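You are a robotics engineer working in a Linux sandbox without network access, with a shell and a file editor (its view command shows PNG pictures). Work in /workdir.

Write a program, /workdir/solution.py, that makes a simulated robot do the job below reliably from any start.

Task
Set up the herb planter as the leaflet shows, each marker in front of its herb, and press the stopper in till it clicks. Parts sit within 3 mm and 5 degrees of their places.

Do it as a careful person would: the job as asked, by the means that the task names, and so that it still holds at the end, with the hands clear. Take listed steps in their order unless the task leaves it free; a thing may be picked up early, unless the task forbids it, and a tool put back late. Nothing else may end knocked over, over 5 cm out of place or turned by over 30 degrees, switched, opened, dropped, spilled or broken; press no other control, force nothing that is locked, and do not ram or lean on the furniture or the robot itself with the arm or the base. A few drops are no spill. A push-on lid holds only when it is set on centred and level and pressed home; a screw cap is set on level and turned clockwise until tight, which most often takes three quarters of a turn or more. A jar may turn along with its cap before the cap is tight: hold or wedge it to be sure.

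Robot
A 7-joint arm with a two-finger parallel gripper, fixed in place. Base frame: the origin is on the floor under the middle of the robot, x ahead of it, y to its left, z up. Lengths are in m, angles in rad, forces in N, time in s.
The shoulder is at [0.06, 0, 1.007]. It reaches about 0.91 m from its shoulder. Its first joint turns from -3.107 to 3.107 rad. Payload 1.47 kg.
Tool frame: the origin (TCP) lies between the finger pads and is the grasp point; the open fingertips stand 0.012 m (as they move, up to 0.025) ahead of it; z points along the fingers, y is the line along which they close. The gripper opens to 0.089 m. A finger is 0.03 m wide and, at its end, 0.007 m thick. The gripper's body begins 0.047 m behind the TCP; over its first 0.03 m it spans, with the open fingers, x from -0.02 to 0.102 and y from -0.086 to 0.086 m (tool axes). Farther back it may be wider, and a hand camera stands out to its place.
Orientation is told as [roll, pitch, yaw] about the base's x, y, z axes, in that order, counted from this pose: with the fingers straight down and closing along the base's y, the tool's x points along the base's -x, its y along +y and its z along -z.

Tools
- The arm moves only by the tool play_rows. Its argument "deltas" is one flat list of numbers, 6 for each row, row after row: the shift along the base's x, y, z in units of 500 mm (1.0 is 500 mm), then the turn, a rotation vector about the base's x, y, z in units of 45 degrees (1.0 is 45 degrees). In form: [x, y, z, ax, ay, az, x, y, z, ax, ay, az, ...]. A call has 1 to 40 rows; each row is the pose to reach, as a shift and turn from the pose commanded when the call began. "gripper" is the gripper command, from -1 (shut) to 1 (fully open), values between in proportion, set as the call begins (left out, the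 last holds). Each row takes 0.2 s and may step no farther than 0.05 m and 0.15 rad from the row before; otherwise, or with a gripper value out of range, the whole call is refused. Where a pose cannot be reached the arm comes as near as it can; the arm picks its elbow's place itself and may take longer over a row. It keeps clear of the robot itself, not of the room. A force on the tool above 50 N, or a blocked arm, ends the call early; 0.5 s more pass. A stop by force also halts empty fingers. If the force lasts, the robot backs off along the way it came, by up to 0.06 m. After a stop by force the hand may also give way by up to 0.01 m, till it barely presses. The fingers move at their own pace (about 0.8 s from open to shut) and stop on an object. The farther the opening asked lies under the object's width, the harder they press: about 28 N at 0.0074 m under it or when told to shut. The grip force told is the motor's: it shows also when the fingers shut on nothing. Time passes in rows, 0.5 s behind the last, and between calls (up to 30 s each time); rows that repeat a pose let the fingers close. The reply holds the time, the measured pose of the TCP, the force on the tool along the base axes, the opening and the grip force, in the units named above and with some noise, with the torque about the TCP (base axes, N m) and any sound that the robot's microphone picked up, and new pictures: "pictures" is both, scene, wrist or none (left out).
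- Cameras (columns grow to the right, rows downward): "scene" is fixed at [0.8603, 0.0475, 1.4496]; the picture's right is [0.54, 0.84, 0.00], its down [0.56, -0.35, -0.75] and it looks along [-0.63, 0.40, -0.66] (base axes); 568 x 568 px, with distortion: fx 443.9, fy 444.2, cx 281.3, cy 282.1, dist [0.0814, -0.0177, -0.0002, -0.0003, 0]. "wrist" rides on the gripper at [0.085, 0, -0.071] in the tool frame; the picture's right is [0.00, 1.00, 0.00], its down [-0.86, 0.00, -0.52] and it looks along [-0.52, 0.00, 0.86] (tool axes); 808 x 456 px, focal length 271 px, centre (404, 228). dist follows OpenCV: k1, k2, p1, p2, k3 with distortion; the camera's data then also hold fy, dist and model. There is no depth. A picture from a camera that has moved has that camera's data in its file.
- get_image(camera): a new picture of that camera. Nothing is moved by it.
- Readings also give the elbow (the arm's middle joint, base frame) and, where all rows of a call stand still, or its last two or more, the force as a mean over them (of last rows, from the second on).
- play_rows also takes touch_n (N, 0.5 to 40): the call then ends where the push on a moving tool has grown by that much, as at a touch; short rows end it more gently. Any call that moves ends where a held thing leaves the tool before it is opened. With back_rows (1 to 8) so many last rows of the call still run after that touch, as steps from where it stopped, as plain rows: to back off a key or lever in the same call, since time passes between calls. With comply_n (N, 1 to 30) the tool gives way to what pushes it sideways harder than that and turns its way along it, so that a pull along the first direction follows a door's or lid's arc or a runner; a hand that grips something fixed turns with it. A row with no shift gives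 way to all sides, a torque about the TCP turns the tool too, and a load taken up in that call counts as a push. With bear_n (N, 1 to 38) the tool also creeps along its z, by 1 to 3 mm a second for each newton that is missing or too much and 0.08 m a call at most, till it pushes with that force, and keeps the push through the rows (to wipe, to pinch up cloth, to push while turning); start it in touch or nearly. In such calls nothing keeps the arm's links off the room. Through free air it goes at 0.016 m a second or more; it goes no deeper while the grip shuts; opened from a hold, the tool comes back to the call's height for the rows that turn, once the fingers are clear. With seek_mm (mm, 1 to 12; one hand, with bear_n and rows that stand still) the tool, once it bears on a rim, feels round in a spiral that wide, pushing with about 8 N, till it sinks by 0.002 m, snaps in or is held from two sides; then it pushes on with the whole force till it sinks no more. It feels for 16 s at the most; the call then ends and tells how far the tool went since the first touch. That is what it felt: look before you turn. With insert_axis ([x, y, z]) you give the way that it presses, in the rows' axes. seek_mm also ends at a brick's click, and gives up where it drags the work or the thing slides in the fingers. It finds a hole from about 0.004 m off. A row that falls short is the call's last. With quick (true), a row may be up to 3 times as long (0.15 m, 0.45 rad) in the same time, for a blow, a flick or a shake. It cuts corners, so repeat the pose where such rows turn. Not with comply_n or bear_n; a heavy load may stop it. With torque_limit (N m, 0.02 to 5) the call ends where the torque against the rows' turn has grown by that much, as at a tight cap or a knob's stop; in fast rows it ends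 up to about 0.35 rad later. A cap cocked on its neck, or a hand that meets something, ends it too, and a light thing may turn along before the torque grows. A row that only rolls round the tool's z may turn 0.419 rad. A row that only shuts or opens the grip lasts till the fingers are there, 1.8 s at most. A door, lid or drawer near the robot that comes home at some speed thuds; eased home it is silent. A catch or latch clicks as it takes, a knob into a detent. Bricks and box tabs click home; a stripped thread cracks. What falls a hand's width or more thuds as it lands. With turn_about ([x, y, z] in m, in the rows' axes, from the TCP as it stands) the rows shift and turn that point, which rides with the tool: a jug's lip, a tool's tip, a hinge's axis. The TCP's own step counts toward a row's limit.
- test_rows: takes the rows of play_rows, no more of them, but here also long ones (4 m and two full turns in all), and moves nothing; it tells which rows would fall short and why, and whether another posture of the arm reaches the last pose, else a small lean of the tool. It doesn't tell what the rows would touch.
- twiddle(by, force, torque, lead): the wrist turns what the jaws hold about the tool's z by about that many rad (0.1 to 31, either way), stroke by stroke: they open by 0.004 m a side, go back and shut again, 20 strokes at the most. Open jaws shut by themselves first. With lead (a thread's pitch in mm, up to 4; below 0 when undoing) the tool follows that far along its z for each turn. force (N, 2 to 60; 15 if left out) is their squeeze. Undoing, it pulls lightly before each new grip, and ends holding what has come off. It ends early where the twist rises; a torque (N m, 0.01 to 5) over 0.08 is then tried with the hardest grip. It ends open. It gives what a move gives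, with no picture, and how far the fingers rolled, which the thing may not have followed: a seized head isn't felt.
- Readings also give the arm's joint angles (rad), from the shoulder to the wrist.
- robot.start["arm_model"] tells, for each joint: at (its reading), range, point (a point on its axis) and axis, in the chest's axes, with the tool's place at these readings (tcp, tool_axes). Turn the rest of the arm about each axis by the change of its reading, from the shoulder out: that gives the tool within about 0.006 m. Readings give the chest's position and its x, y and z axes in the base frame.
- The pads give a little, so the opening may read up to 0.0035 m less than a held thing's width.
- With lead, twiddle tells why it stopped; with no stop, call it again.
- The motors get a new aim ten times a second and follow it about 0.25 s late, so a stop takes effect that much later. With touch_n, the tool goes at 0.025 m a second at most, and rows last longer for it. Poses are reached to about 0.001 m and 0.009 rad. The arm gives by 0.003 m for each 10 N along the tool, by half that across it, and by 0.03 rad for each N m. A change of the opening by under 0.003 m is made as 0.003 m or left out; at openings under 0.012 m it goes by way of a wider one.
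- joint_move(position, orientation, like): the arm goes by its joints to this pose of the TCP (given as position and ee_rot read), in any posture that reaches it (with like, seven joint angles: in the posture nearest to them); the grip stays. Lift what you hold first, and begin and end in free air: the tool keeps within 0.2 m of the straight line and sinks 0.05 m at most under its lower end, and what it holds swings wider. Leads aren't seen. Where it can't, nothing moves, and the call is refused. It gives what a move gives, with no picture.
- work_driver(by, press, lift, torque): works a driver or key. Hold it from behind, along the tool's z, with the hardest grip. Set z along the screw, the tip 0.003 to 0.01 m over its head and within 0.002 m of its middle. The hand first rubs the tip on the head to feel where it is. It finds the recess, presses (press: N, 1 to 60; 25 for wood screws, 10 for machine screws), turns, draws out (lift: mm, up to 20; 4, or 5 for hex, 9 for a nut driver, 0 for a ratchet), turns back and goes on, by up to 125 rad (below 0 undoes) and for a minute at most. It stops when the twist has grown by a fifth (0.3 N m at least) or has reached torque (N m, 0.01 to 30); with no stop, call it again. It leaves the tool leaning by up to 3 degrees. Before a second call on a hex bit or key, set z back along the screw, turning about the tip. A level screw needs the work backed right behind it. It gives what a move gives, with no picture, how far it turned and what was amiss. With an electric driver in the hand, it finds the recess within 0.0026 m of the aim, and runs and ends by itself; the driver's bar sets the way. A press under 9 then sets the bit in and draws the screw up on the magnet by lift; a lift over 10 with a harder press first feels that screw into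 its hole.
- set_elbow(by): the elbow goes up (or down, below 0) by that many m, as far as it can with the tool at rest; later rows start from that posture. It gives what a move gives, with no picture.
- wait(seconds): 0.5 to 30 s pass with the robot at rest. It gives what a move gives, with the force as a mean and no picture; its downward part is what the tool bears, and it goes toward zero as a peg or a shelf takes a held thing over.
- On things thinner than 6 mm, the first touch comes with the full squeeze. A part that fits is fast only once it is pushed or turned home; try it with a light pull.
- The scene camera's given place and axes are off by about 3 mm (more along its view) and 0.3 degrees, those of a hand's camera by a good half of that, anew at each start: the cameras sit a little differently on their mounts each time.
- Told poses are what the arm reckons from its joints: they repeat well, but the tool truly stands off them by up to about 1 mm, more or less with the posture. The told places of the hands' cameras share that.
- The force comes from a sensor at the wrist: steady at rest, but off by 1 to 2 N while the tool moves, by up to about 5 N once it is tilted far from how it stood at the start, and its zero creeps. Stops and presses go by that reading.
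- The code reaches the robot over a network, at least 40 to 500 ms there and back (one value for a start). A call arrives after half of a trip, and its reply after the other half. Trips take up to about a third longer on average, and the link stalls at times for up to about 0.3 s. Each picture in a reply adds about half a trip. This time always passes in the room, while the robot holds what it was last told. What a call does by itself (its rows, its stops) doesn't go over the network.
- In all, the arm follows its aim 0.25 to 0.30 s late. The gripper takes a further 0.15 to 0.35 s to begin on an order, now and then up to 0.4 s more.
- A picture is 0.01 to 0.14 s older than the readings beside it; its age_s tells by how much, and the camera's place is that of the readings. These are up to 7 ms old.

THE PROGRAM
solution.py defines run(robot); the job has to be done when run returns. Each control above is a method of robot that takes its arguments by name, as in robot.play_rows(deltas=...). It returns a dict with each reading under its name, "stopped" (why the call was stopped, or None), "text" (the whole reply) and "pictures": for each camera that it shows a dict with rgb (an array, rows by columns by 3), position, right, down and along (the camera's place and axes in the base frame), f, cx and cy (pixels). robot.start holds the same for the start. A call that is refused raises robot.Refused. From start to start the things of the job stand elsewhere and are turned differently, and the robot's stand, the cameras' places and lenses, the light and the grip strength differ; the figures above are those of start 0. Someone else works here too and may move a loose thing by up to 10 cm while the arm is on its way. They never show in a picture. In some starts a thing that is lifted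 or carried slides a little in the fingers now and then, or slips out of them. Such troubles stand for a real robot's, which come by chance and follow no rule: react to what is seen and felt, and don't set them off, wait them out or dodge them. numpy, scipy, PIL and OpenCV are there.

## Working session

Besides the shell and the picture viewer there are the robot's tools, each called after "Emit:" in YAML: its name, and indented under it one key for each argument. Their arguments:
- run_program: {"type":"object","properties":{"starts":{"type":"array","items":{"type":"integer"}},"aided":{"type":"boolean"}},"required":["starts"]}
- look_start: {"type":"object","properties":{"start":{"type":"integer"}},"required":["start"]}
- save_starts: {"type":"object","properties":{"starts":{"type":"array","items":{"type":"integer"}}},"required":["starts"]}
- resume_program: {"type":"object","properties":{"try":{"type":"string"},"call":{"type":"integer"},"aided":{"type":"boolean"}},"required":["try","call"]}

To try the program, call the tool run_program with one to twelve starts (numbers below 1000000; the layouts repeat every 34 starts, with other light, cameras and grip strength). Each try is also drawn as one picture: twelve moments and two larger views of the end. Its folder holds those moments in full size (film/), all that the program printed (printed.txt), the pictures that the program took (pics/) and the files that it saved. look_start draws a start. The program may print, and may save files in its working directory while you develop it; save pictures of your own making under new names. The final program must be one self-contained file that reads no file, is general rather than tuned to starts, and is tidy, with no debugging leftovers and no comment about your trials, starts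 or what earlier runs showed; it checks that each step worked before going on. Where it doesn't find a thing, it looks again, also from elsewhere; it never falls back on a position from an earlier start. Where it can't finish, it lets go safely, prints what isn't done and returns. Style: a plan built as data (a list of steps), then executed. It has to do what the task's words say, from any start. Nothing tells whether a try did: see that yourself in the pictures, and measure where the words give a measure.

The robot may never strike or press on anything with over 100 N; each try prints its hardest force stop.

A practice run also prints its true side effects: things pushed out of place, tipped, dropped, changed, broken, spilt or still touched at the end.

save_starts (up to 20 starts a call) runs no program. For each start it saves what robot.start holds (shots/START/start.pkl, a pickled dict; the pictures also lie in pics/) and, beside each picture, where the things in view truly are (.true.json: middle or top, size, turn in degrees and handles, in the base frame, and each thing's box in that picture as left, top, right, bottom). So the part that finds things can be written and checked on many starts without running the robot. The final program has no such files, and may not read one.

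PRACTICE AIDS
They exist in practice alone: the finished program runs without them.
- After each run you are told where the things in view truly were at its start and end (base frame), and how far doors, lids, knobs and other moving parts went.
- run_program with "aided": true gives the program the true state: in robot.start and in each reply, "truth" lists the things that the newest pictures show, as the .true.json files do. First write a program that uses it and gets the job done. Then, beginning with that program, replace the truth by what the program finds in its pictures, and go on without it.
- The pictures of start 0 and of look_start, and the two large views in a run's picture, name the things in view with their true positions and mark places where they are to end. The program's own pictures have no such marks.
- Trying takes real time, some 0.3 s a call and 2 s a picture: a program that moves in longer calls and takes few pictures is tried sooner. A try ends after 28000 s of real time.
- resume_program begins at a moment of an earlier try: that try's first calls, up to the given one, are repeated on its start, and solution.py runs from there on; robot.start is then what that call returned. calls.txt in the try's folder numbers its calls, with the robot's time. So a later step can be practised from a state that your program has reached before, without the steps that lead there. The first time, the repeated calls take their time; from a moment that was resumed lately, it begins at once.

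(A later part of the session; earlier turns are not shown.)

```bash
cd /workdir; wc -l src/*.py; cat dev/mk.sh; cat src/a_head.py src/b_models.py
```

```text
   162 src/a_head.py
   170 src/b_models.py
   386 src/c_vision.py
   282 src/d_arm.py
    87 src/e_plan.py
   777 src/f_job.py
   123 src/z_debug.py
    32 src/z_drop.py
    25 src/z_inject.py
  2044 total
#!/bin/bash
# usage: mk.sh [dbg|drop|inject] [python line]
cd /workdir; cat src/[a-y]_*.py > dev/core.py; cp dev/core.py solution.py
if [ -n "$1" ]; then cat src/z_debug.py >> solution.py; fi
if [ "$1" = drop ]; then cat src/z_drop.py >> solution.py; fi
if [ "$1" = inject ]; then cat src/z_inject.py >> solution.py; fi
if [ -n "$2" ]; then echo "$2" >> solution.py; fi
"""Assembles the herb planter in the order of its leaflet.

Every part has a small edge model.  Parts are found by matching those models to the colours in the
pictures, and located finely by fitting the edges.  Each step of PLAN is then done in the same way:
find the part, grip it, measure how it sits in the fingers and where its seat is, lower it under force
control, let go and check the result.  Lengths are in m, angles in rad, poses are 4 x 4 matrices.
"""
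from contextlib import suppress
from dataclasses import dataclass, field, replace
from functools import cached_property, lru_cache, partial, reduce
from itertools import chain, compress, product
from operator import itemgetter

import cv2
import numpy as np
from scipy.interpolate import BPoly
from scipy.spatial.transform import Rotation

TABLE_Z = 0.74
UP = np.array([0.0, 0.0, 1.0])
by_score = itemgetter(0)


# ---------------------------------------------------------------- geometry

def pose(shift=(0, 0, 0), turn=(0, 0, 0)):
    """The pose with this position and this rotation vector."""
    T = np.eye(4)
    T[:3, :3] = Rotation.from_rotvec(np.array(turn, float)).as_matrix()
    T[:3, 3] = shift
    return T


def yawed(angle):
    return pose(turn=(0, 0, angle))


def pitched(angle):
    return pose(turn=(0, angle, 0))


def raised(T, height):
    return pose((0, 0, height)) @ T


def inverse(T):
    return np.linalg.inv(T)


def apply(T, points):
    return np.asarray(points, float) @ T[:3, :3].T + T[:3, 3]


def turn_of(T):
    return Rotation.from_matrix(T[:3, :3]).as_rotvec()


def heading_of(T):
    """The turn about the vertical that best describes where a pose's y points."""
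    return np.arctan2(-T[0, 1], T[1, 1])


def lean_of(T):
    """The angle between a pose's z and the vertical."""
    return np.arccos(np.clip(T[2, 2], -1, 1))


def wrap(angle):
    return (angle + np.pi) % (2 * np.pi) - np.pi


def norm(vectors):
    return np.sqrt(np.einsum('...i,...i', vectors, vectors))


def apart(A, B):
    return norm(A[:3, 3] - B[:3, 3])


@dataclass
class Solid:
    """A box, or a cylinder along z, for the clearance and line-of-sight tests."""
    frame: np.ndarray
    half: np.ndarray
    round: bool = False

    def at(self, T):
        return Solid(T @ self.frame, self.half, self.round)

    @cached_property
    def bounds(self):
        """The least and the greatest x, y and z."""
        reach = np.abs(self.frame[:3, :3]) @ self.half
        return np.array([self.frame[:3, 3] - reach, self.frame[:3, 3] + reach])

    def local(self, points):
        return (points - self.frame[:3, 3]) @ self.frame[:3, :3]

    def distance(self, points):
        x, y, z = np.abs(self.local(points)).T
        a, b, c = self.half
        out = np.array([np.sqrt(x * x + y * y) - a, z - c] if self.round else [x - a, y - b, z - c])
        return (np.sqrt((np.maximum(out, 0) ** 2).sum(0)) + np.minimum(out.max(0), 0)).T

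    def surface(self, spacing):
        """Points spread over the faces."""
        ticks = [np.linspace(-h, h, int(np.ceil(2 * h / spacing)) + 1) for h in self.half]
        p = np.stack(np.meshgrid(*ticks), -1).reshape(-1, 3)
        p = p[(np.abs(p) > self.half - 1e-9).any(1)]
        if self.round:
            p[:, :2] *= (np.abs(p[:, :2]).max(1) / (norm(p[:, :2]) + 1e-12))[:, None]
        return apply(self.frame, p)

    def hides(self, eye, points, margin):
        """Which points have this solid, grown by margin, between them and the eye."""
        start, half = self.local(eye), self.half + margin
        ray = self.local(points) - start + 1e-12
        a, b = (-half - start) / ray, (half - start) / ray
        enter, leave = reduce(np.maximum, np.minimum(a, b).T).T, reduce(np.minimum, np.maximum(a, b).T).T
        if self.round:
            square = (ray[..., :2] ** 2).sum(-1)
            middle = -(ray[..., :2] @ start[:2]) / square
            spread = middle ** 2 - (start[:2] @ start[:2] - half[0] ** 2) / square
            root = np.sqrt(np.maximum(spread, 0))
            enter, leave = np.maximum(enter, middle - root), np.minimum(leave, middle + root)
        return (enter < leave) & (enter < 1) & (leave > 0)


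def box(length, width, z0, z1, x=0.0, y=0.0):
    return Solid(pose((x, y, (z0 + z1) / 2)), np.array([length, width, abs(z1 - z0)]) / 2)


def cylinder(radius, z0, z1, x=0.0, y=0.0):
    return Solid(pose((x, y, (z0 + z1) / 2)), np.array([radius, radius, (z1 - z0) / 2]), True)


def placed(solids, T):
    return [solid.at(T) for solid in solids]


def extent(solids):
    """The heights of the lowest and of the highest point."""
    heights = np.concatenate([solid.surface(0.01)[:, 2] for solid in solids])
    return heights.min(), heights.max()


def nearby(solids, points, within):
    """The solids that come near the box around these points."""
    columns, bounds = points.T.copy(), np.reshape([solid.bounds for solid in solids], (-1, 2, 3))
    return compress(solids, ((bounds[:, 0] < columns.max(1) + within) & (bounds[:, 1] > columns.min(1) - within)).all(1))


def gaps(points, solids, within=0.03):
    """How near the points come to each solid; those that stay farther off than `within` may be left out."""
    return np.array([within] + [solid.distance(points).min() for solid in nearby(solids, points, within)])


def unhidden(eye, points, solids, margin=0.0):
    seen = np.ones(points.shape[:-1], bool)
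    for solid in nearby(solids, np.vstack([eye, points.reshape(-1, 3)]), 2 * margin):
        seen &= ~solid.hides(eye, points, margin)
    return seen
# ---------------------------------------------------------------- the parts
# An edge sample is a row of 13 numbers: its point, its direction, the normals of the two faces that
# meet there, and whether it also shows as a crease (else only where it is part of the outline).

def edge_rows(points, along, first, second, crease):
    columns = [np.broadcast_to(np.asarray(c, float), points.shape) for c in (points, along, first, second)]
    return np.hstack(columns + [np.full((len(points), 1), float(crease))])


def spokes(count, phase=0.0):
    angles = (np.arange(count) + phase) * 2 * np.pi / count
    return np.stack([np.cos(angles), np.sin(angles), 0 * angles], 1)


def ring(radius, z, face, count=32, centre=(0, 0), hole=False, crease=False):
    """A circular edge of a top (face 1) or bottom (face -1) face."""
    out = spokes(count)
    return edge_rows(out * radius + (*centre, z), np.cross(UP, out), face * UP, -out if hole else out, crease)


def flank(radius, z0, z1, levels):
    """The straight outlines of a cylinder."""
    return np.vstack([edge_rows(spokes(48) * radius + z * UP, UP, spokes(48, -0.5), spokes(48, 0.5), False)
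                      for z in np.linspace(z0, z1, levels)])


def border(length, width, z, face, counts, inset, centre=(0, 0), hole=False, crease=False):
    """The four edges of a rectangular face, without its corners."""
    rows = []
    for side, out in enumerate(spokes(4)):
        along = np.cross(UP, out)
        reach, span = ((length, width), (width, length))[side % 2]
        steps = np.linspace(inset - span / 2, span / 2 - inset, counts[1 - side % 2])[:, None]
        rows.append(edge_rows(out * reach / 2 + steps * along + (*centre, z), along, face * UP,
                              -out if hole else out, crease))
    return np.vstack(rows)


def corners(length, width, z0, z1, levels):
    """The four upright edges of a box."""
    heights = np.linspace(z0, z1, levels)[:, None] * UP
    return np.vstack([edge_rows(heights + (x * length / 2, y * width / 2, 0), UP, (x, 0, 0), (0, y, 0), False)
                      for x in (-1, 1) for y in (-1, 1)])


def rounded(rows, radius):
    """The same square edges, rounded off."""
    def normal(angle):
        return np.cos(angle) * rows[:, 6:9] + np.sin(angle) * rows[:, 9:12]

    centres = rows[:, :3] - radius * (rows[:, 6:9] + rows[:, 9:12])
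    return np.vstack([edge_rows(centres + radius * normal(a), rows[:, 3:6], normal(a - np.pi / 12),
                                normal(a + np.pi / 12), False) for a in np.radians((15, 45, 75))])


def column(radius, z0, z1):
    return np.vstack([spokes(4, k / 2) * radius + z * UP for k, z in enumerate(np.linspace(z0, z1, 3))])


@dataclass
class Model:
    """A part in its own frame: z up, the origin under its middle."""
    colour: str
    outline: np.ndarray                  # edges of the body that has this colour
    solids: list
    details: np.ndarray = None           # further edges, for the fine fit
    spots: list = field(default_factory=list)    # (points, colour, whether it is expected there)
    hollow: bool = False                 # the spots mark holes, which show only from above
    anchor: tuple = (0, 0, 0)            # a point that shows the colour
    symmetry: int = 0                    # equal positions in a full turn; 0 for a round part
    probe: float = 0.003                 # how far to each side of an edge colours are sampled
    halo: tuple = (1,)                   # at so many probes outside the outline, the colour should be gone
    shading: float = 1.0                 # weight of brightness against hue in an edge
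    likeness: float = 0.4                # the least colour score that counts as a match
    tipping: float = np.pi               # how far from upright it may come to lie

    @property
    def edges(self):
        return self.outline if self.details is None else np.vstack([self.outline, self.details])

    @cached_property
    def points(self):
        return np.vstack([solid.surface(0.006) for solid in self.solids])

    @property
    def size(self):
        """How far the part reaches from its anchor."""
        return norm(self.edges[:, :3] - self.anchor).max()


CUP_HOLES = [(-0.095, 0.012), (-0.025, 0.012), (0.045, 0.012)]
MARKER_SLOTS = [(x, -0.040) for x, _ in CUP_HOLES]
FILLER_HOLE, FLOAT_HOLE, TAB = (0.106, -0.024), (0.106, 0.030), (0.010, 0.050)

PLANTER = Model(
    'green', rounded(np.vstack([border(0.270, 0.115, 0.065, 1, (30, 14), 0.012),
                                border(0.270, 0.115, 0, -1, (30, 14), 0.012)]), 0.002),
    [box(0.270, 0.004, 0, 0.065, y=side * 0.0555) for side in (-1, 1)]
    + [box(0.004, 0.115, 0, 0.065, x=side * 0.133) for side in (-1, 1)]
    + [box(0.270, 0.115, 0, 0.0045), cylinder(0.0152, 0, 0.0175, *FLOAT_HOLE)],
    anchor=(0, 0, 0.05), symmetry=2, probe=0.008, shading=0.15, likeness=0.7)
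DECK = Model(
    'white', np.vstack([border(0.270, 0.115, 0.013, 1, (30, 14), 0.010, crease=True)]
                       + [ring(0.024, 0.013, 1, 32, c, hole=True, crease=True) for c in CUP_HOLES]),
    [box(0.270, 0.115, 0.007, 0.013), box(0.260, 0.105, 0, 0.007), box(0.032, 0.008, 0.013, 0.034, *TAB)],
    details=np.vstack([border(0.270, 0.115, 0.007, -1, (30, 14), 0.010),
                       ring(0.0125, 0.013, 1, 24, FILLER_HOLE, hole=True, crease=True),
                       ring(0.0049, 0.013, 1, 12, FLOAT_HOLE, hole=True, crease=True)]
                      + [border(0.013, 0.005, 0.013, 1, (4, 2), 0.0015, c, hole=True, crease=True)
                         for c in MARKER_SLOTS]),
    spots=[(np.array([(*c, 0.013) for c in CUP_HOLES + [FILLER_HOLE]]), 'white', False)],
    hollow=True, anchor=(-0.06, -0.022, 0.013), symmetry=1, probe=0.008, likeness=0.6, tipping=0.65)
FLOAT = Model(
    'pale', np.vstack([ring(0.011, 0.020, 1, crease=True), ring(0.0107, 0.0007, -1), flank(0.011, 0.004, 0.016, 3)]),
    [cylinder(0.011, 0, 0.020), cylinder(0.003, 0.020, 0.089)],
    details=flank(0.003, 0.028, 0.084, 14), spots=[(column(0, 0.04, 0.08), 'red', True)],
    anchor=(0, 0, 0.016), tipping=2.2)
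CUP = Model(
    'black', np.vstack([ring(0.0274, 0.052, 1, 48, crease=True), ring(0.0278, 0.040, -1), ring(0.0214, 0.0008, -1),
                        flank(0.0279, 0.043, 0.049, 2), flank(0.0234, 0.008, 0.035, 6)]),
    [cylinder(0.023, 0, 0.040), cylinder(0.0275, 0.040, 0.052)],
    details=ring(0.0205, 0.052, 1, hole=True, crease=True), spots=[(column(0.008, 0.050, 0.052), 'shade', True)],
    hollow=True, anchor=(0, 0, 0.045), probe=0.004, likeness=0.35)
NECK = Model(
    'grey', np.vstack([ring(0.0167, 0.0245, 1, 40, crease=True), ring(0.0168, 0.010, -1),
                       flank(0.0168, 0.013, 0.022, 3)]),
    [cylinder(0.0113, 0, 0.010), cylinder(0.0168, 0.010, 0.025)],
    details=np.vstack([ring(0.0091, 0.0245, 1, hole=True, crease=True), ring(0.011, 0, -1, 24)]),
    spots=[(column(0.003, 0.024, 0.025), 'dim', True), (spokes(12) * 0.013 + 0.025 * UP, 'dim', False)],
    hollow=True, anchor=(0.012, 0, 0.025))
STOPPER = Model(
    'orange', np.vstack([ring(0.0158, 0.017, 1, 40), ring(0.016, 0.006, -1), flank(0.016, 0.008, 0.015, 3)]),
    [cylinder(0.008, 0, 0.006), cylinder(0.016, 0.006, 0.019)],
    details=np.vstack([ring(0.0141, 0.019, 1, crease=True), ring(0.0078, 0, -1, 24)]), anchor=(0, 0, 0.015))


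def seedling(leaves):
    return Model(
        'brown', np.vstack([ring(0.0177, 0.0025, -1), flank(0.018, 0.005, 0.053, 10)]),
        [cylinder(0.018, 0, 0.058), cylinder(0.019, 0.064, 0.102)], details=ring(0.018, 0.058, 1, crease=True),
        spots=[(column(0.004, 0.070, 0.084), leaves, True)], anchor=(0, 0, 0.025), probe=0.005, likeness=0.18)


def marker(colour):
    foot = border(0.0396, 0.0065, 0.0143, -1, (16, 3), 0.0015)
    return Model(
        colour, np.vstack([border(0.0394, 0.0061, 0.036, 1, (12, 3), 0.0015, crease=True),
                           foot[np.abs(foot[:, 0]) > 0.007], corners(0.0397, 0.0067, 0.017, 0.033, 5)]),
        [box(0.011, 0.003, 0, 0.014), box(0.040, 0.007, 0.014, 0.036)],
        details=np.vstack([border(0.0115, 0.0026, 0, -1, (5, 1), 0.0015), corners(0.0118, 0.003, 0.003, 0.010, 4)]),
        anchor=(0, 0, 0.033), symmetry=2, probe=0.0025, halo=(1, 3), shading=0.4, likeness=0.25)


def leaflet():
    """The leaning card; its origin is the middle of its foot, and it faces along -y."""
    face = pose(turn=(np.radians(62), 0, 0)) @ pose((0, 0.15, 0))
    rows = border(0.42, 0.30, 0, 1, (24, 16), 0.01, crease=True)
    rows = rows[rows[:, 1] < 0.05]
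    turned = [rows[:, k:k + 3] @ face[:3, :3].T for k in (3, 6, 9)]
    return Model(
        'paper', np.hstack([apply(face, rows[:, :3]), *turned, rows[:, 12:]]),
        [box(0.42, 0.30, -0.10, 0).at(face)],
        spots=[(np.array([(x, -0.012, 0) for x in np.linspace(-0.2, 0.2, 15)]), 'table', True)],
        anchor=(0, 0.004, 0.008), symmetry=1, probe=0.012, likeness=0.35)


LEAFLET = leaflet()
HOLDER = box(0.068, 0.040, -0.004, 0.014)        # a marker's share of the bar that it comes in
```

```bash
cd /workdir; cat src/c_vision.py
```

```text
# ---------------------------------------------------------------- pictures
# Colours are boxes in (log R/G, log B/G, log brightness), all counted from the table's own colour.

COLOURS = {
    'table': ((-0.09, 0.07), (-0.07, 0.10), (-1.2, 1.0)),
    'green': ((-0.10, 0.11), (-0.34, -0.13), (-1.0, 1.2)),
    'white': ((0.10, 0.25), (-0.25, -0.08), (0.2, 3.0)),
    'paper': ((0.08, 0.28), (-0.28, -0.07), (-0.6, 3.0)),
    'pale': ((0.09, 0.33), (-0.25, -0.07), (-0.5, 3.0)),
    'grey': ((0.05, 0.19), (-0.14, -0.02), (-1.1, 0.6)),
    'black': ((0.00, 0.22), (-0.16, 0.03), (-4.0, -0.3)),
    'shade': ((-1.0, 1.0), (-1.0, 1.0), (-4.0, -1.2)),
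    'dim': ((-0.1, 0.3), (-0.25, 0.1), (-4.0, -0.65)),
    'brown': ((0.18, 0.48), (-0.42, -0.14), (-2.4, -0.25)),
    'red': ((0.50, 2.00), (-0.35, 0.15), (-1.5, 0.6)),
    'orange': ((0.50, 1.10), (-1.30, -0.42), (-1.2, 0.8)),
    'blue': ((-0.40, 0.03), (0.13, 0.60), (-1.4, 0.5)),
    'purple': ((0.30, 0.80), (0.06, 0.60), (-1.2, 0.6)),
    'yellow': ((0.15, 0.50), (-1.60, -0.68), (-1.4, 0.8)),
    'dark leaves': ((-0.25, 0.04), (-0.55, -0.13), (-1.8, -0.1)),
    'purple leaves': ((0.30, 0.85), (-0.02, 0.45), (-2.0, -0.2)),
    'golden leaves': ((0.00, 0.22), (-1.20, -0.40), (-1.4, 0.6)),
}
GAMMA = 2.2


def log_colours(rgb):
    logs = np.log(cv2.GaussianBlur(rgb.astype(np.float32), (0, 0), 0.9) + 6)
    return np.stack([logs[..., 0] - logs[..., 1], logs[..., 2] - logs[..., 1], logs.mean(2)], -1)


def table_tint(rgb):
    """The table's colour in an overview: it is the bluest large area."""
    pixels = log_colours(rgb)[::4, ::4].reshape(-1, 3)
    pixels = pixels[pixels[:, 2] > 3.7]
    blueness = pixels[:, 1] - pixels[:, 0]
    return np.median(pixels[blueness > np.percentile(blueness, 95) - 0.1], 0)


def camera_pose(picture):
    axes = np.transpose([picture[name] for name in ('right', 'down', 'along')])
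    return pose(picture['position'], Rotation.from_matrix(axes).as_rotvec())


class View:
    """One picture, with its camera and the solids that stand in front of the scene."""

    def __init__(self, picture, tint, screens=()):
        self.lens = picture
        self.told = self.camera = camera_pose(picture)
        self.screens = list(screens)
        self.image = cv2.GaussianBlur(picture['rgb'].astype(np.float32) ** GAMMA, (0, 0), 0.7)
        self.size = np.array(self.image.shape[1::-1])
        self.colours = log_colours(picture['rgb']) - tint.astype(np.float32)
        table = norm(self.colours[::4, ::4, :2]) < 0.06
        if table.mean() > 0.03:
            self.colours[..., 2] -= np.median(self.colours[::4, ::4, 2][table])
        self.masks = {}

    @property
    def eye(self):
        return self.camera[:3, 3]

    def mask(self, colour):
        if colour not in self.masks:
            low, high = np.transpose(COLOURS[colour])
            self.masks[colour] = cv2.inRange(self.colours, low, high) > 0
        return self.masks[colour]

    def project(self, points, camera=None):
        camera = self.camera if camera is None else camera
        local = (points - camera[:3, 3]) @ camera[:3, :3]
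        xy = local[..., :2] / np.maximum(local[..., 2:], 1e-4)
        lens = self.lens
        if 'dist' in lens:
            square = np.minimum((xy ** 2).sum(-1, keepdims=True), 2.0)
            xy = xy * (1 + square * (lens['dist'][0] + square * lens['dist'][1]))
        return xy * (lens['f'], lens.get('fy', lens['f'])) + (lens['cx'], lens['cy'])

    def framed(self, pixels, margin=1):
        return ((pixels > margin) & (pixels < self.size - 1 - margin)).all(-1)

    def sees(self, points, others=(), margin=0.0015):
        return self.framed(self.project(points), 4) & unhidden(self.eye, points, [*self.screens, *others], margin)

    def shows(self, points, colour):
        """For each point: whether it has this colour, and whether it is in the picture at all."""
        pixels = self.project(points)
        u, v = np.moveaxis(np.clip(pixels + 0.5, 0, self.size - 1).astype(int), -1, 0)
        return self.mask(colour)[v, u], self.framed(pixels) & self.open[v, u]

    @property
    def open(self):
        """The pixels that no screen covers."""
        if 'open' not in self.masks:
            mask = np.ones(self.image.shape[:2], np.uint8)
            for solid in self.screens:
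                pixels = self.project(solid.surface(0.02))
                cv2.fillConvexPoly(mask, cv2.convexHull(np.clip(pixels, -3e4, 3e4).astype(np.int32)), 0)
            self.masks['open'] = mask > 0
        return self.masks['open']

    def edge_offsets(self, pixels, normals, reach, shading):
        """How far along each normal the clearest edge lies (pixels), and how clear it is."""
        steps = np.arange(-reach - 1, reach + 1.01, 0.25)
        lines = pixels[:, None] + steps[:, None] * normals[:, None]
        beside = normals[:, None, ::-1] * (-1, 1)
        values = sum(cv2.remap(self.image, (lines + k * beside).astype(np.float32), None, cv2.INTER_LINEAR)
                     for k in (-1.2, 0, 1.2)) / 3
        change, level = values[:, 4:] - values[:, :-4], values[:, 2:-2] + 1
        hue = level.mean(1, keepdims=True) / norm(level.mean(1))[:, None, None]
        bright = (change * hue).sum(-1)
        strength = np.hypot(shading * bright, 2.5 * norm(change - bright[..., None] * hue))
        clarity = strength / (GAMMA * norm(level) * (1 + 40 / norm(level ** (1 / GAMMA))))
        before, here, after = strength[:, :-2], strength[:, 1:-1], strength[:, 2:]
        peaks = np.where((here >= before) & (here > after), clarity[:, 1:-1], 0)
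        steps = steps[3:-3]
        best = np.arange(len(pixels)), np.argmax(peaks * (1 - 0.5 * (steps / steps[-1]) ** 2), 1)
        bend = np.minimum(before - 2 * here + after, -1e-9)[best]
        return steps[best[1]] + np.clip(0.125 * (before - after)[best] / bend, -0.2, 0.2), peaks[best]


# ---------------------------------------------------------------- finding parts by colour

def colour_scores(views, model, attitude, places, probe, others=(), samples=60, doubt=0.15):
    """How well the model, in this attitude at each of these places, matches the colours (1 at best)."""
    rows = model.outline[np.argsort(np.arange(len(model.outline)) * 0.618 % 1)[:10 * samples]]      # evenly mixed
    point, first, second = (rows[:, k:k + 3] @ attitude[:3, :3].T for k in (0, 6, 9))
    out = (first + second) / norm(first + second)[:, None]
    total, weight = np.zeros(len(places)), np.zeros(len(places))
    for view in views:
        towards = view.eye - places
        front = [towards @ n.T > (n * point).sum(1) for n in (first, second)]
        rim = front[0] ^ front[1]
        used = np.argsort(~rim, axis=1, kind='stable')[:, :min(samples, rim.sum(1).max())]
        rim = np.take_along_axis(rim, used, 1)
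        groups = [((point + k * probe * out)[used], model.colour, k < 0, rim) for k in (-1, *model.halo)]
        if not model.hollow or lean_of(attitude) < 0.3:
            groups += [(spots @ attitude[:3, :3].T, colour, wanted, np.ones((1, len(spots)), bool))
                       for spots, colour, wanted in model.spots]
        score, cover = 1.0, 1.0
        for points, colour, wanted, counted in groups:
            found, seen = view.shows(places[:, None] + points, colour)
            seen = seen & counted
            score = score * ((found == wanted) & seen).sum(1) / np.maximum(seen.sum(1), 1)
            cover = np.minimum(cover, seen.sum(1) / np.maximum(counted.sum(1), 1))
        trust = cover ** 3 * (towards[:, 2] / norm(towards)) ** 2 / norm(towards)
        trust *= unhidden(view.eye, places + attitude[:3, :3] @ model.anchor, others)
        total += trust * score
        weight += trust
    return total / (weight + doubt)


def grid(centre, radius, step):
    """Level places around a centre."""
    steps = np.arange(-np.ceil(radius / step), np.ceil(radius / step) + 1) * step
    offsets = np.stack(np.meshgrid(steps, steps, [0.0]), -1).reshape(-1, 3)
    return centre + offsets[norm(offsets) <= radius + step / 2]


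def distinct(matches, spacing=0.03):
    """The matches (score, pose), best first, without those that lie close to a better one."""
    kept = []
    for score, T in sorted(matches, key=by_score, reverse=True):
        if all(apart(T, other) > spacing for _, other in kept):
            kept.append((score, T))
    return kept


def coloured(views, model, points, others, share):
    """Those of the points that are in sight and have the part's colour in more than this share of the views."""
    votes = np.sum([(found & seen, seen) for found, seen in (view.shows(points, model.colour) for view in views)], 0)
    points = points[votes[0] > share * votes[1]]
    return points[np.any([unhidden(view.eye, points, others) for view in views], 0)]


def search(views, model, rest, centre, radius, count=1, others=()):
    """The best matches (score, pose) of a part that rests like `rest`, within a radius of centre."""
    size = norm(model.outline[:, :3] @ rest[:2, :3].T).max()
    symmetry = model.symmetry if lean_of(rest) < 0.1 else 1
    step = 1.5 * model.probe
    turns = int(np.ceil(2 * np.pi / symmetry * size / (1.5 * step))) if symmetry else 1
    stride = 2 * np.pi / max(symmetry, 1) / turns
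    anchor = apply(rest, model.anchor)
    seeds = grid(np.array([centre[0], centre[1], anchor[2]]), radius + norm(anchor[:2] - rest[:2, 3]), step)
    seeds = coloured(views, model, seeds, others, 0.3)
    matches = []
    for angle in np.arange(turns) * stride if len(seeds) else ():
        attitude = yawed(angle) @ rest
        places = seeds - attitude[:3, :3] @ model.anchor
        if len(places) > 300:
            places = places[np.argsort(-colour_scores(views, model, attitude, places, model.probe, (), 12))[:200]]
        scores = colour_scores(views, model, attitude, places, model.probe, others)
        for _ in range(count + 1):
            best = scores.argmax()
            matches.append((scores[best], places[best], angle))
            scores = np.where(norm(places - places[best]) < 0.03, -1, scores)
    refined = []
    for score, place, angle in sorted(matches, key=by_score, reverse=True)[:4 * count + 4]:
        for scale in (0.5, 0.25):
            places = grid(place, 2 * scale * step, scale * step)
            angles = angle + stride * scale * np.array((-1, 0, 1) if symmetry else (0,))
            scores = np.array([colour_scores(views, model, yawed(a) @ rest, places, model.probe * (0.5 + scale), others)
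                               for a in angles])
            a, p = np.unravel_index(scores.argmax(), scores.shape)
            score, place, angle = scores[a, p], places[p], angles[a]
        T = yawed(angle) @ rest
        T[:3, 3] = place
        refined.append((score, T))
    return distinct(refined)[:count]


def has_colours(views, model, T, others):
    """Whether the part's telling colour shows where it should, as far as that place is in sight."""
    points, colour = next((spot[:2] for spot in model.spots if spot[2]), ([model.anchor], model.colour))
    points = apply(T, points)
    shown = np.concatenate([view.shows(points, colour)[0][view.sees(points, others, 0)] for view in views])
    return len(shown) > 0 and shown.mean() > 0.25


def socket_contrast(view, planter):
    """How much brighter the float socket's rim is than its inside, or None where it is out of sight."""
    contrasts = []
    for centre in grid(np.array([*FLOAT_HOLE, 0.0175]), 0.002, 0.001):
        rings = apply(planter, [centre + spokes(32) * radius for radius in (0.0135, 0.0100)])
        if view.sees(rings, placed(PLANTER.solids[:4], planter), 0).mean() < 0.95:
            return None
        light = cv2.remap(view.colours[..., 2], view.project(rings).astype(np.float32), None, cv2.INTER_LINEAR)
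        contrasts.append((light[0] - light[1]).mean())
    return max(contrasts)


# ---------------------------------------------------------------- fitting edges

def facing_edges(eye, model, T):
    """Points and directions of the edges that a part shows to this eye."""
    rows = model.edges
    point = apply(T, rows[:, :3])
    along, first, second = (rows[:, k:k + 3] @ T[:3, :3].T for k in (3, 6, 9))
    front = [((eye - point) * n).sum(1) > 0 for n in (first, second)]
    shown = (front[0] ^ front[1]) | (front[0] & front[1] & (rows[:, 12] > 0))
    for solid in placed(model.solids, T):
        shown[shown] = ~solid.hides(eye, point[shown], 0.001) | (solid.distance(point[shown]) < 0.001)
    return point[shown], along[shown]


def measure_edges(view, model, T, others, reach):
    """Edge points, the normals of their images, where the picture has them, and how clearly."""
    point, along = facing_edges(view.eye, model, T)
    seen = view.sees(point, others)
    point, along = point[seen], along[seen]
    if not len(point):
        return point, np.zeros((0, 2)), np.zeros((0, 2)), np.zeros(0)
    pixels = view.project(point)
    tangent = view.project(point + 1e-4 * along) - pixels
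    normals = tangent[:, ::-1] * (1, -1) / (norm(tangent)[:, None] + 1e-12)
    offsets, strength = view.edge_offsets(pixels, normals, reach, model.shading)
    return point, normals, pixels + offsets[:, None] * normals, np.clip(strength / 0.02 - 0.7, 0, 1)


@dataclass
class Fit:
    pose: np.ndarray
    quality: float       # the share of the expected edge points that the pictures bear out
    points: int
    mount: np.ndarray    # correction of the camera's place on the hand


LEVEL = (0.01, 0.01, 0, 0, 0, 0.1)
FREE = (0.01, 0.01, 0.01, 0.3, 0.3, 0.3)
FIXED = (0,) * 6
FEW_POINTS = 12                  # with fewer in sight, a fit tells little
WIDE = (6, 4, 2.5, 2, 2)         # how far edges are sought in each round of a fit, in pixels


def fit(views, model, start, freedom=LEVEL, frame=None, others=(), reaches=WIDE, mount=FIXED):
    """Fits the model's edges to the views.

    freedom holds the expected shifts and turns from `start` along the axes of `frame` (level, if left
    out), and mount those of the camera.
    """
    frame = pose(start[:3, 3]) if frame is None else frame
    spread = np.array([*freedom, *mount])
    free = np.flatnonzero(spread)
    local = inverse(frame) @ start
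    x = np.zeros(12)

    def unpack(x):
        return frame @ pose(x[:3], x[3:6]) @ local, pose(x[6:9], x[9:])

    def errors(x, data):
        T, shift = unpack(x)
        return np.concatenate([((view.project(apply(T, point), camera @ shift) - found) * normals).sum(1)
                               for view, camera, (point, normals, found, _) in zip(views, cameras, data)])

    cameras = [view.camera for view in views]
    for reach in reaches:
        T, shift = unpack(x)
        data = []
        for view, camera in zip(views, cameras):
            view.camera = camera @ shift
            point, *rest = measure_edges(view, model, T, others, reach)
            view.camera = camera
            data.append((apply(inverse(T), point), *rest))
        clear = np.concatenate([d[3] for d in data])
        error = errors(x, data)
        slopes = np.transpose([(errors(x + 1e-5 * np.eye(12)[k], data) - error) / 1e-5 for k in free])
        step = np.zeros(len(free))
        for _ in range(8 if len(free) else 0):
            weight = clear / (1 + ((error + slopes @ step) / (0.2 * reach + 0.1)) ** 2)
            step = -np.linalg.solve(slopes.T * weight @ slopes + np.diag(spread[free] ** -2),
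                                    slopes.T @ (weight * error) + x[free] / spread[free] ** 2)
        x[free] += step
    T, shift = unpack(x)
    tolerance = np.concatenate([0.5 + 0.0003 * view.lens['f'] / norm(apply(T, d[0]) - view.eye) for view, d in zip(views, data)])
    quality = (clear * (np.abs(errors(x, data)) < tolerance)).sum() / max(len(clear), 1)
    return Fit(T, quality, len(clear), shift)


def equivalent(model, T, like):
    """Of the poses in which the part looks the same as in T, the one nearest to `like`."""
    relative = inverse(T) @ like
    spin = np.arctan2(relative[1, 0] - relative[0, 1], relative[0, 0] + relative[1, 1])
    if model.symmetry:
        spin = np.round(spin * model.symmetry / (2 * np.pi)) * 2 * np.pi / model.symmetry
    return T @ yawed(spin)


def likeness_of(views, model, T):
    return colour_scores(views, model, T, T[None, :3, 3], model.probe, doubt=1e-6)[0] / model.likeness


def recognise(views, model, guess, radius, others=(), freedom=LEVEL):
    """The fit of a part that rests like its guessed pose and within a radius of it, or None."""
    def in_place(seen):
        return apart(seen.pose, guess) < 0.0025

    def merit(seen):
        return seen.quality * min(seen.points / max(fits[0].points, 1), 1) + 0.12 * in_place(seen)

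    fits = [fit(views, model, guess, freedom, others=others, reaches=reaches) for reaches in ((2.5, 2, 2), WIDE)]
    best = max(fits, key=merit)
    if best.quality > 0.75 and best.points >= 24:
        return best
    if best.points < FEW_POINTS and has_colours(views, model, guess, others):
        return replace(best, pose=guess)
    matches = search(views, model, guess, guess[:3, 3], radius, 2, others)
    starts = [equivalent(model, T, guess) for score, T in matches if score > 0.5 * model.likeness]
    fits += [fit(views, model, pose(shift) @ T, freedom, others=others)
             for T in starts for shift in grid(np.zeros(3), 1.5 * model.probe, 1.5 * model.probe)]
    return max((seen for seen in fits if seen.quality > 0.5 and seen.points >= FEW_POINTS
                and (in_place(seen) or likeness_of(views, model, seen.pose) > 0.7)), key=merit, default=None)


def attitudes(model):
    """Turns that cover all the ways that a part can lie."""
    def spread(angle):
        return np.linspace(0, angle, int(angle / step) + 1, endpoint=False)

    step = np.clip(3.6 * model.probe / model.size, 0.16, 0.3)
    for tilt in np.linspace(0, model.tipping, 2 * round(model.tipping / 2 / step) + 1):
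        for way in spread(2 * np.pi * np.sin(tilt)) / max(np.sin(tilt), 1e-6):
            for spin in spread(model.symmetry and 2 * np.pi / model.symmetry):
                yield yawed(way) @ pose(turn=(tilt, 0, 0)) @ yawed(spin)


def identify(views, model, anchor, others):
    """The fit of a part in any attitude whose anchor is near this point, or None.  Needs views from several sides."""
    step, radius = 1.5 * model.probe, max(0.03, 0.3 * model.size)
    seeds = np.vstack([grid(anchor + rise * UP, radius, step) for rise in np.arange(-radius, radius, step)])
    seeds = coloured(views, model, seeds, others, 0.6)
    body, matches, fits = model.points, [], []
    for attitude in attitudes(model):
        places = seeds - attitude[:3, :3] @ model.anchor
        places = places[places[:, 2] + (body @ attitude[2, :3]).min() > TABLE_Z - step]
        if len(places):
            scores = colour_scores(views, model, attitude, places, model.probe, samples=20)
            matches.append((scores.max(), pose(places[scores.argmax()]) @ attitude))
    for _, T in sorted(matches, key=by_score, reverse=True)[:30]:
        seen = fit(views, model, T, FREE, pose(apply(T, body.mean(0))), others, (9, *WIDE))
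        likeness, points = likeness_of(views, model, seen.pose), apply(seen.pose, body)
        height = points[:, 2].min() - TABLE_Z
        supported = height > -0.006 and min(height, gaps(points, others).min()) < 0.006
        if supported and seen.quality > 0.5 and seen.points >= 30 and likeness > 0.5:
            fits.append((seen.quality + 0.1 * likeness + 30 * min(height, 0), seen))
    return max(fits, key=by_score, default=(0, None))[1]
```

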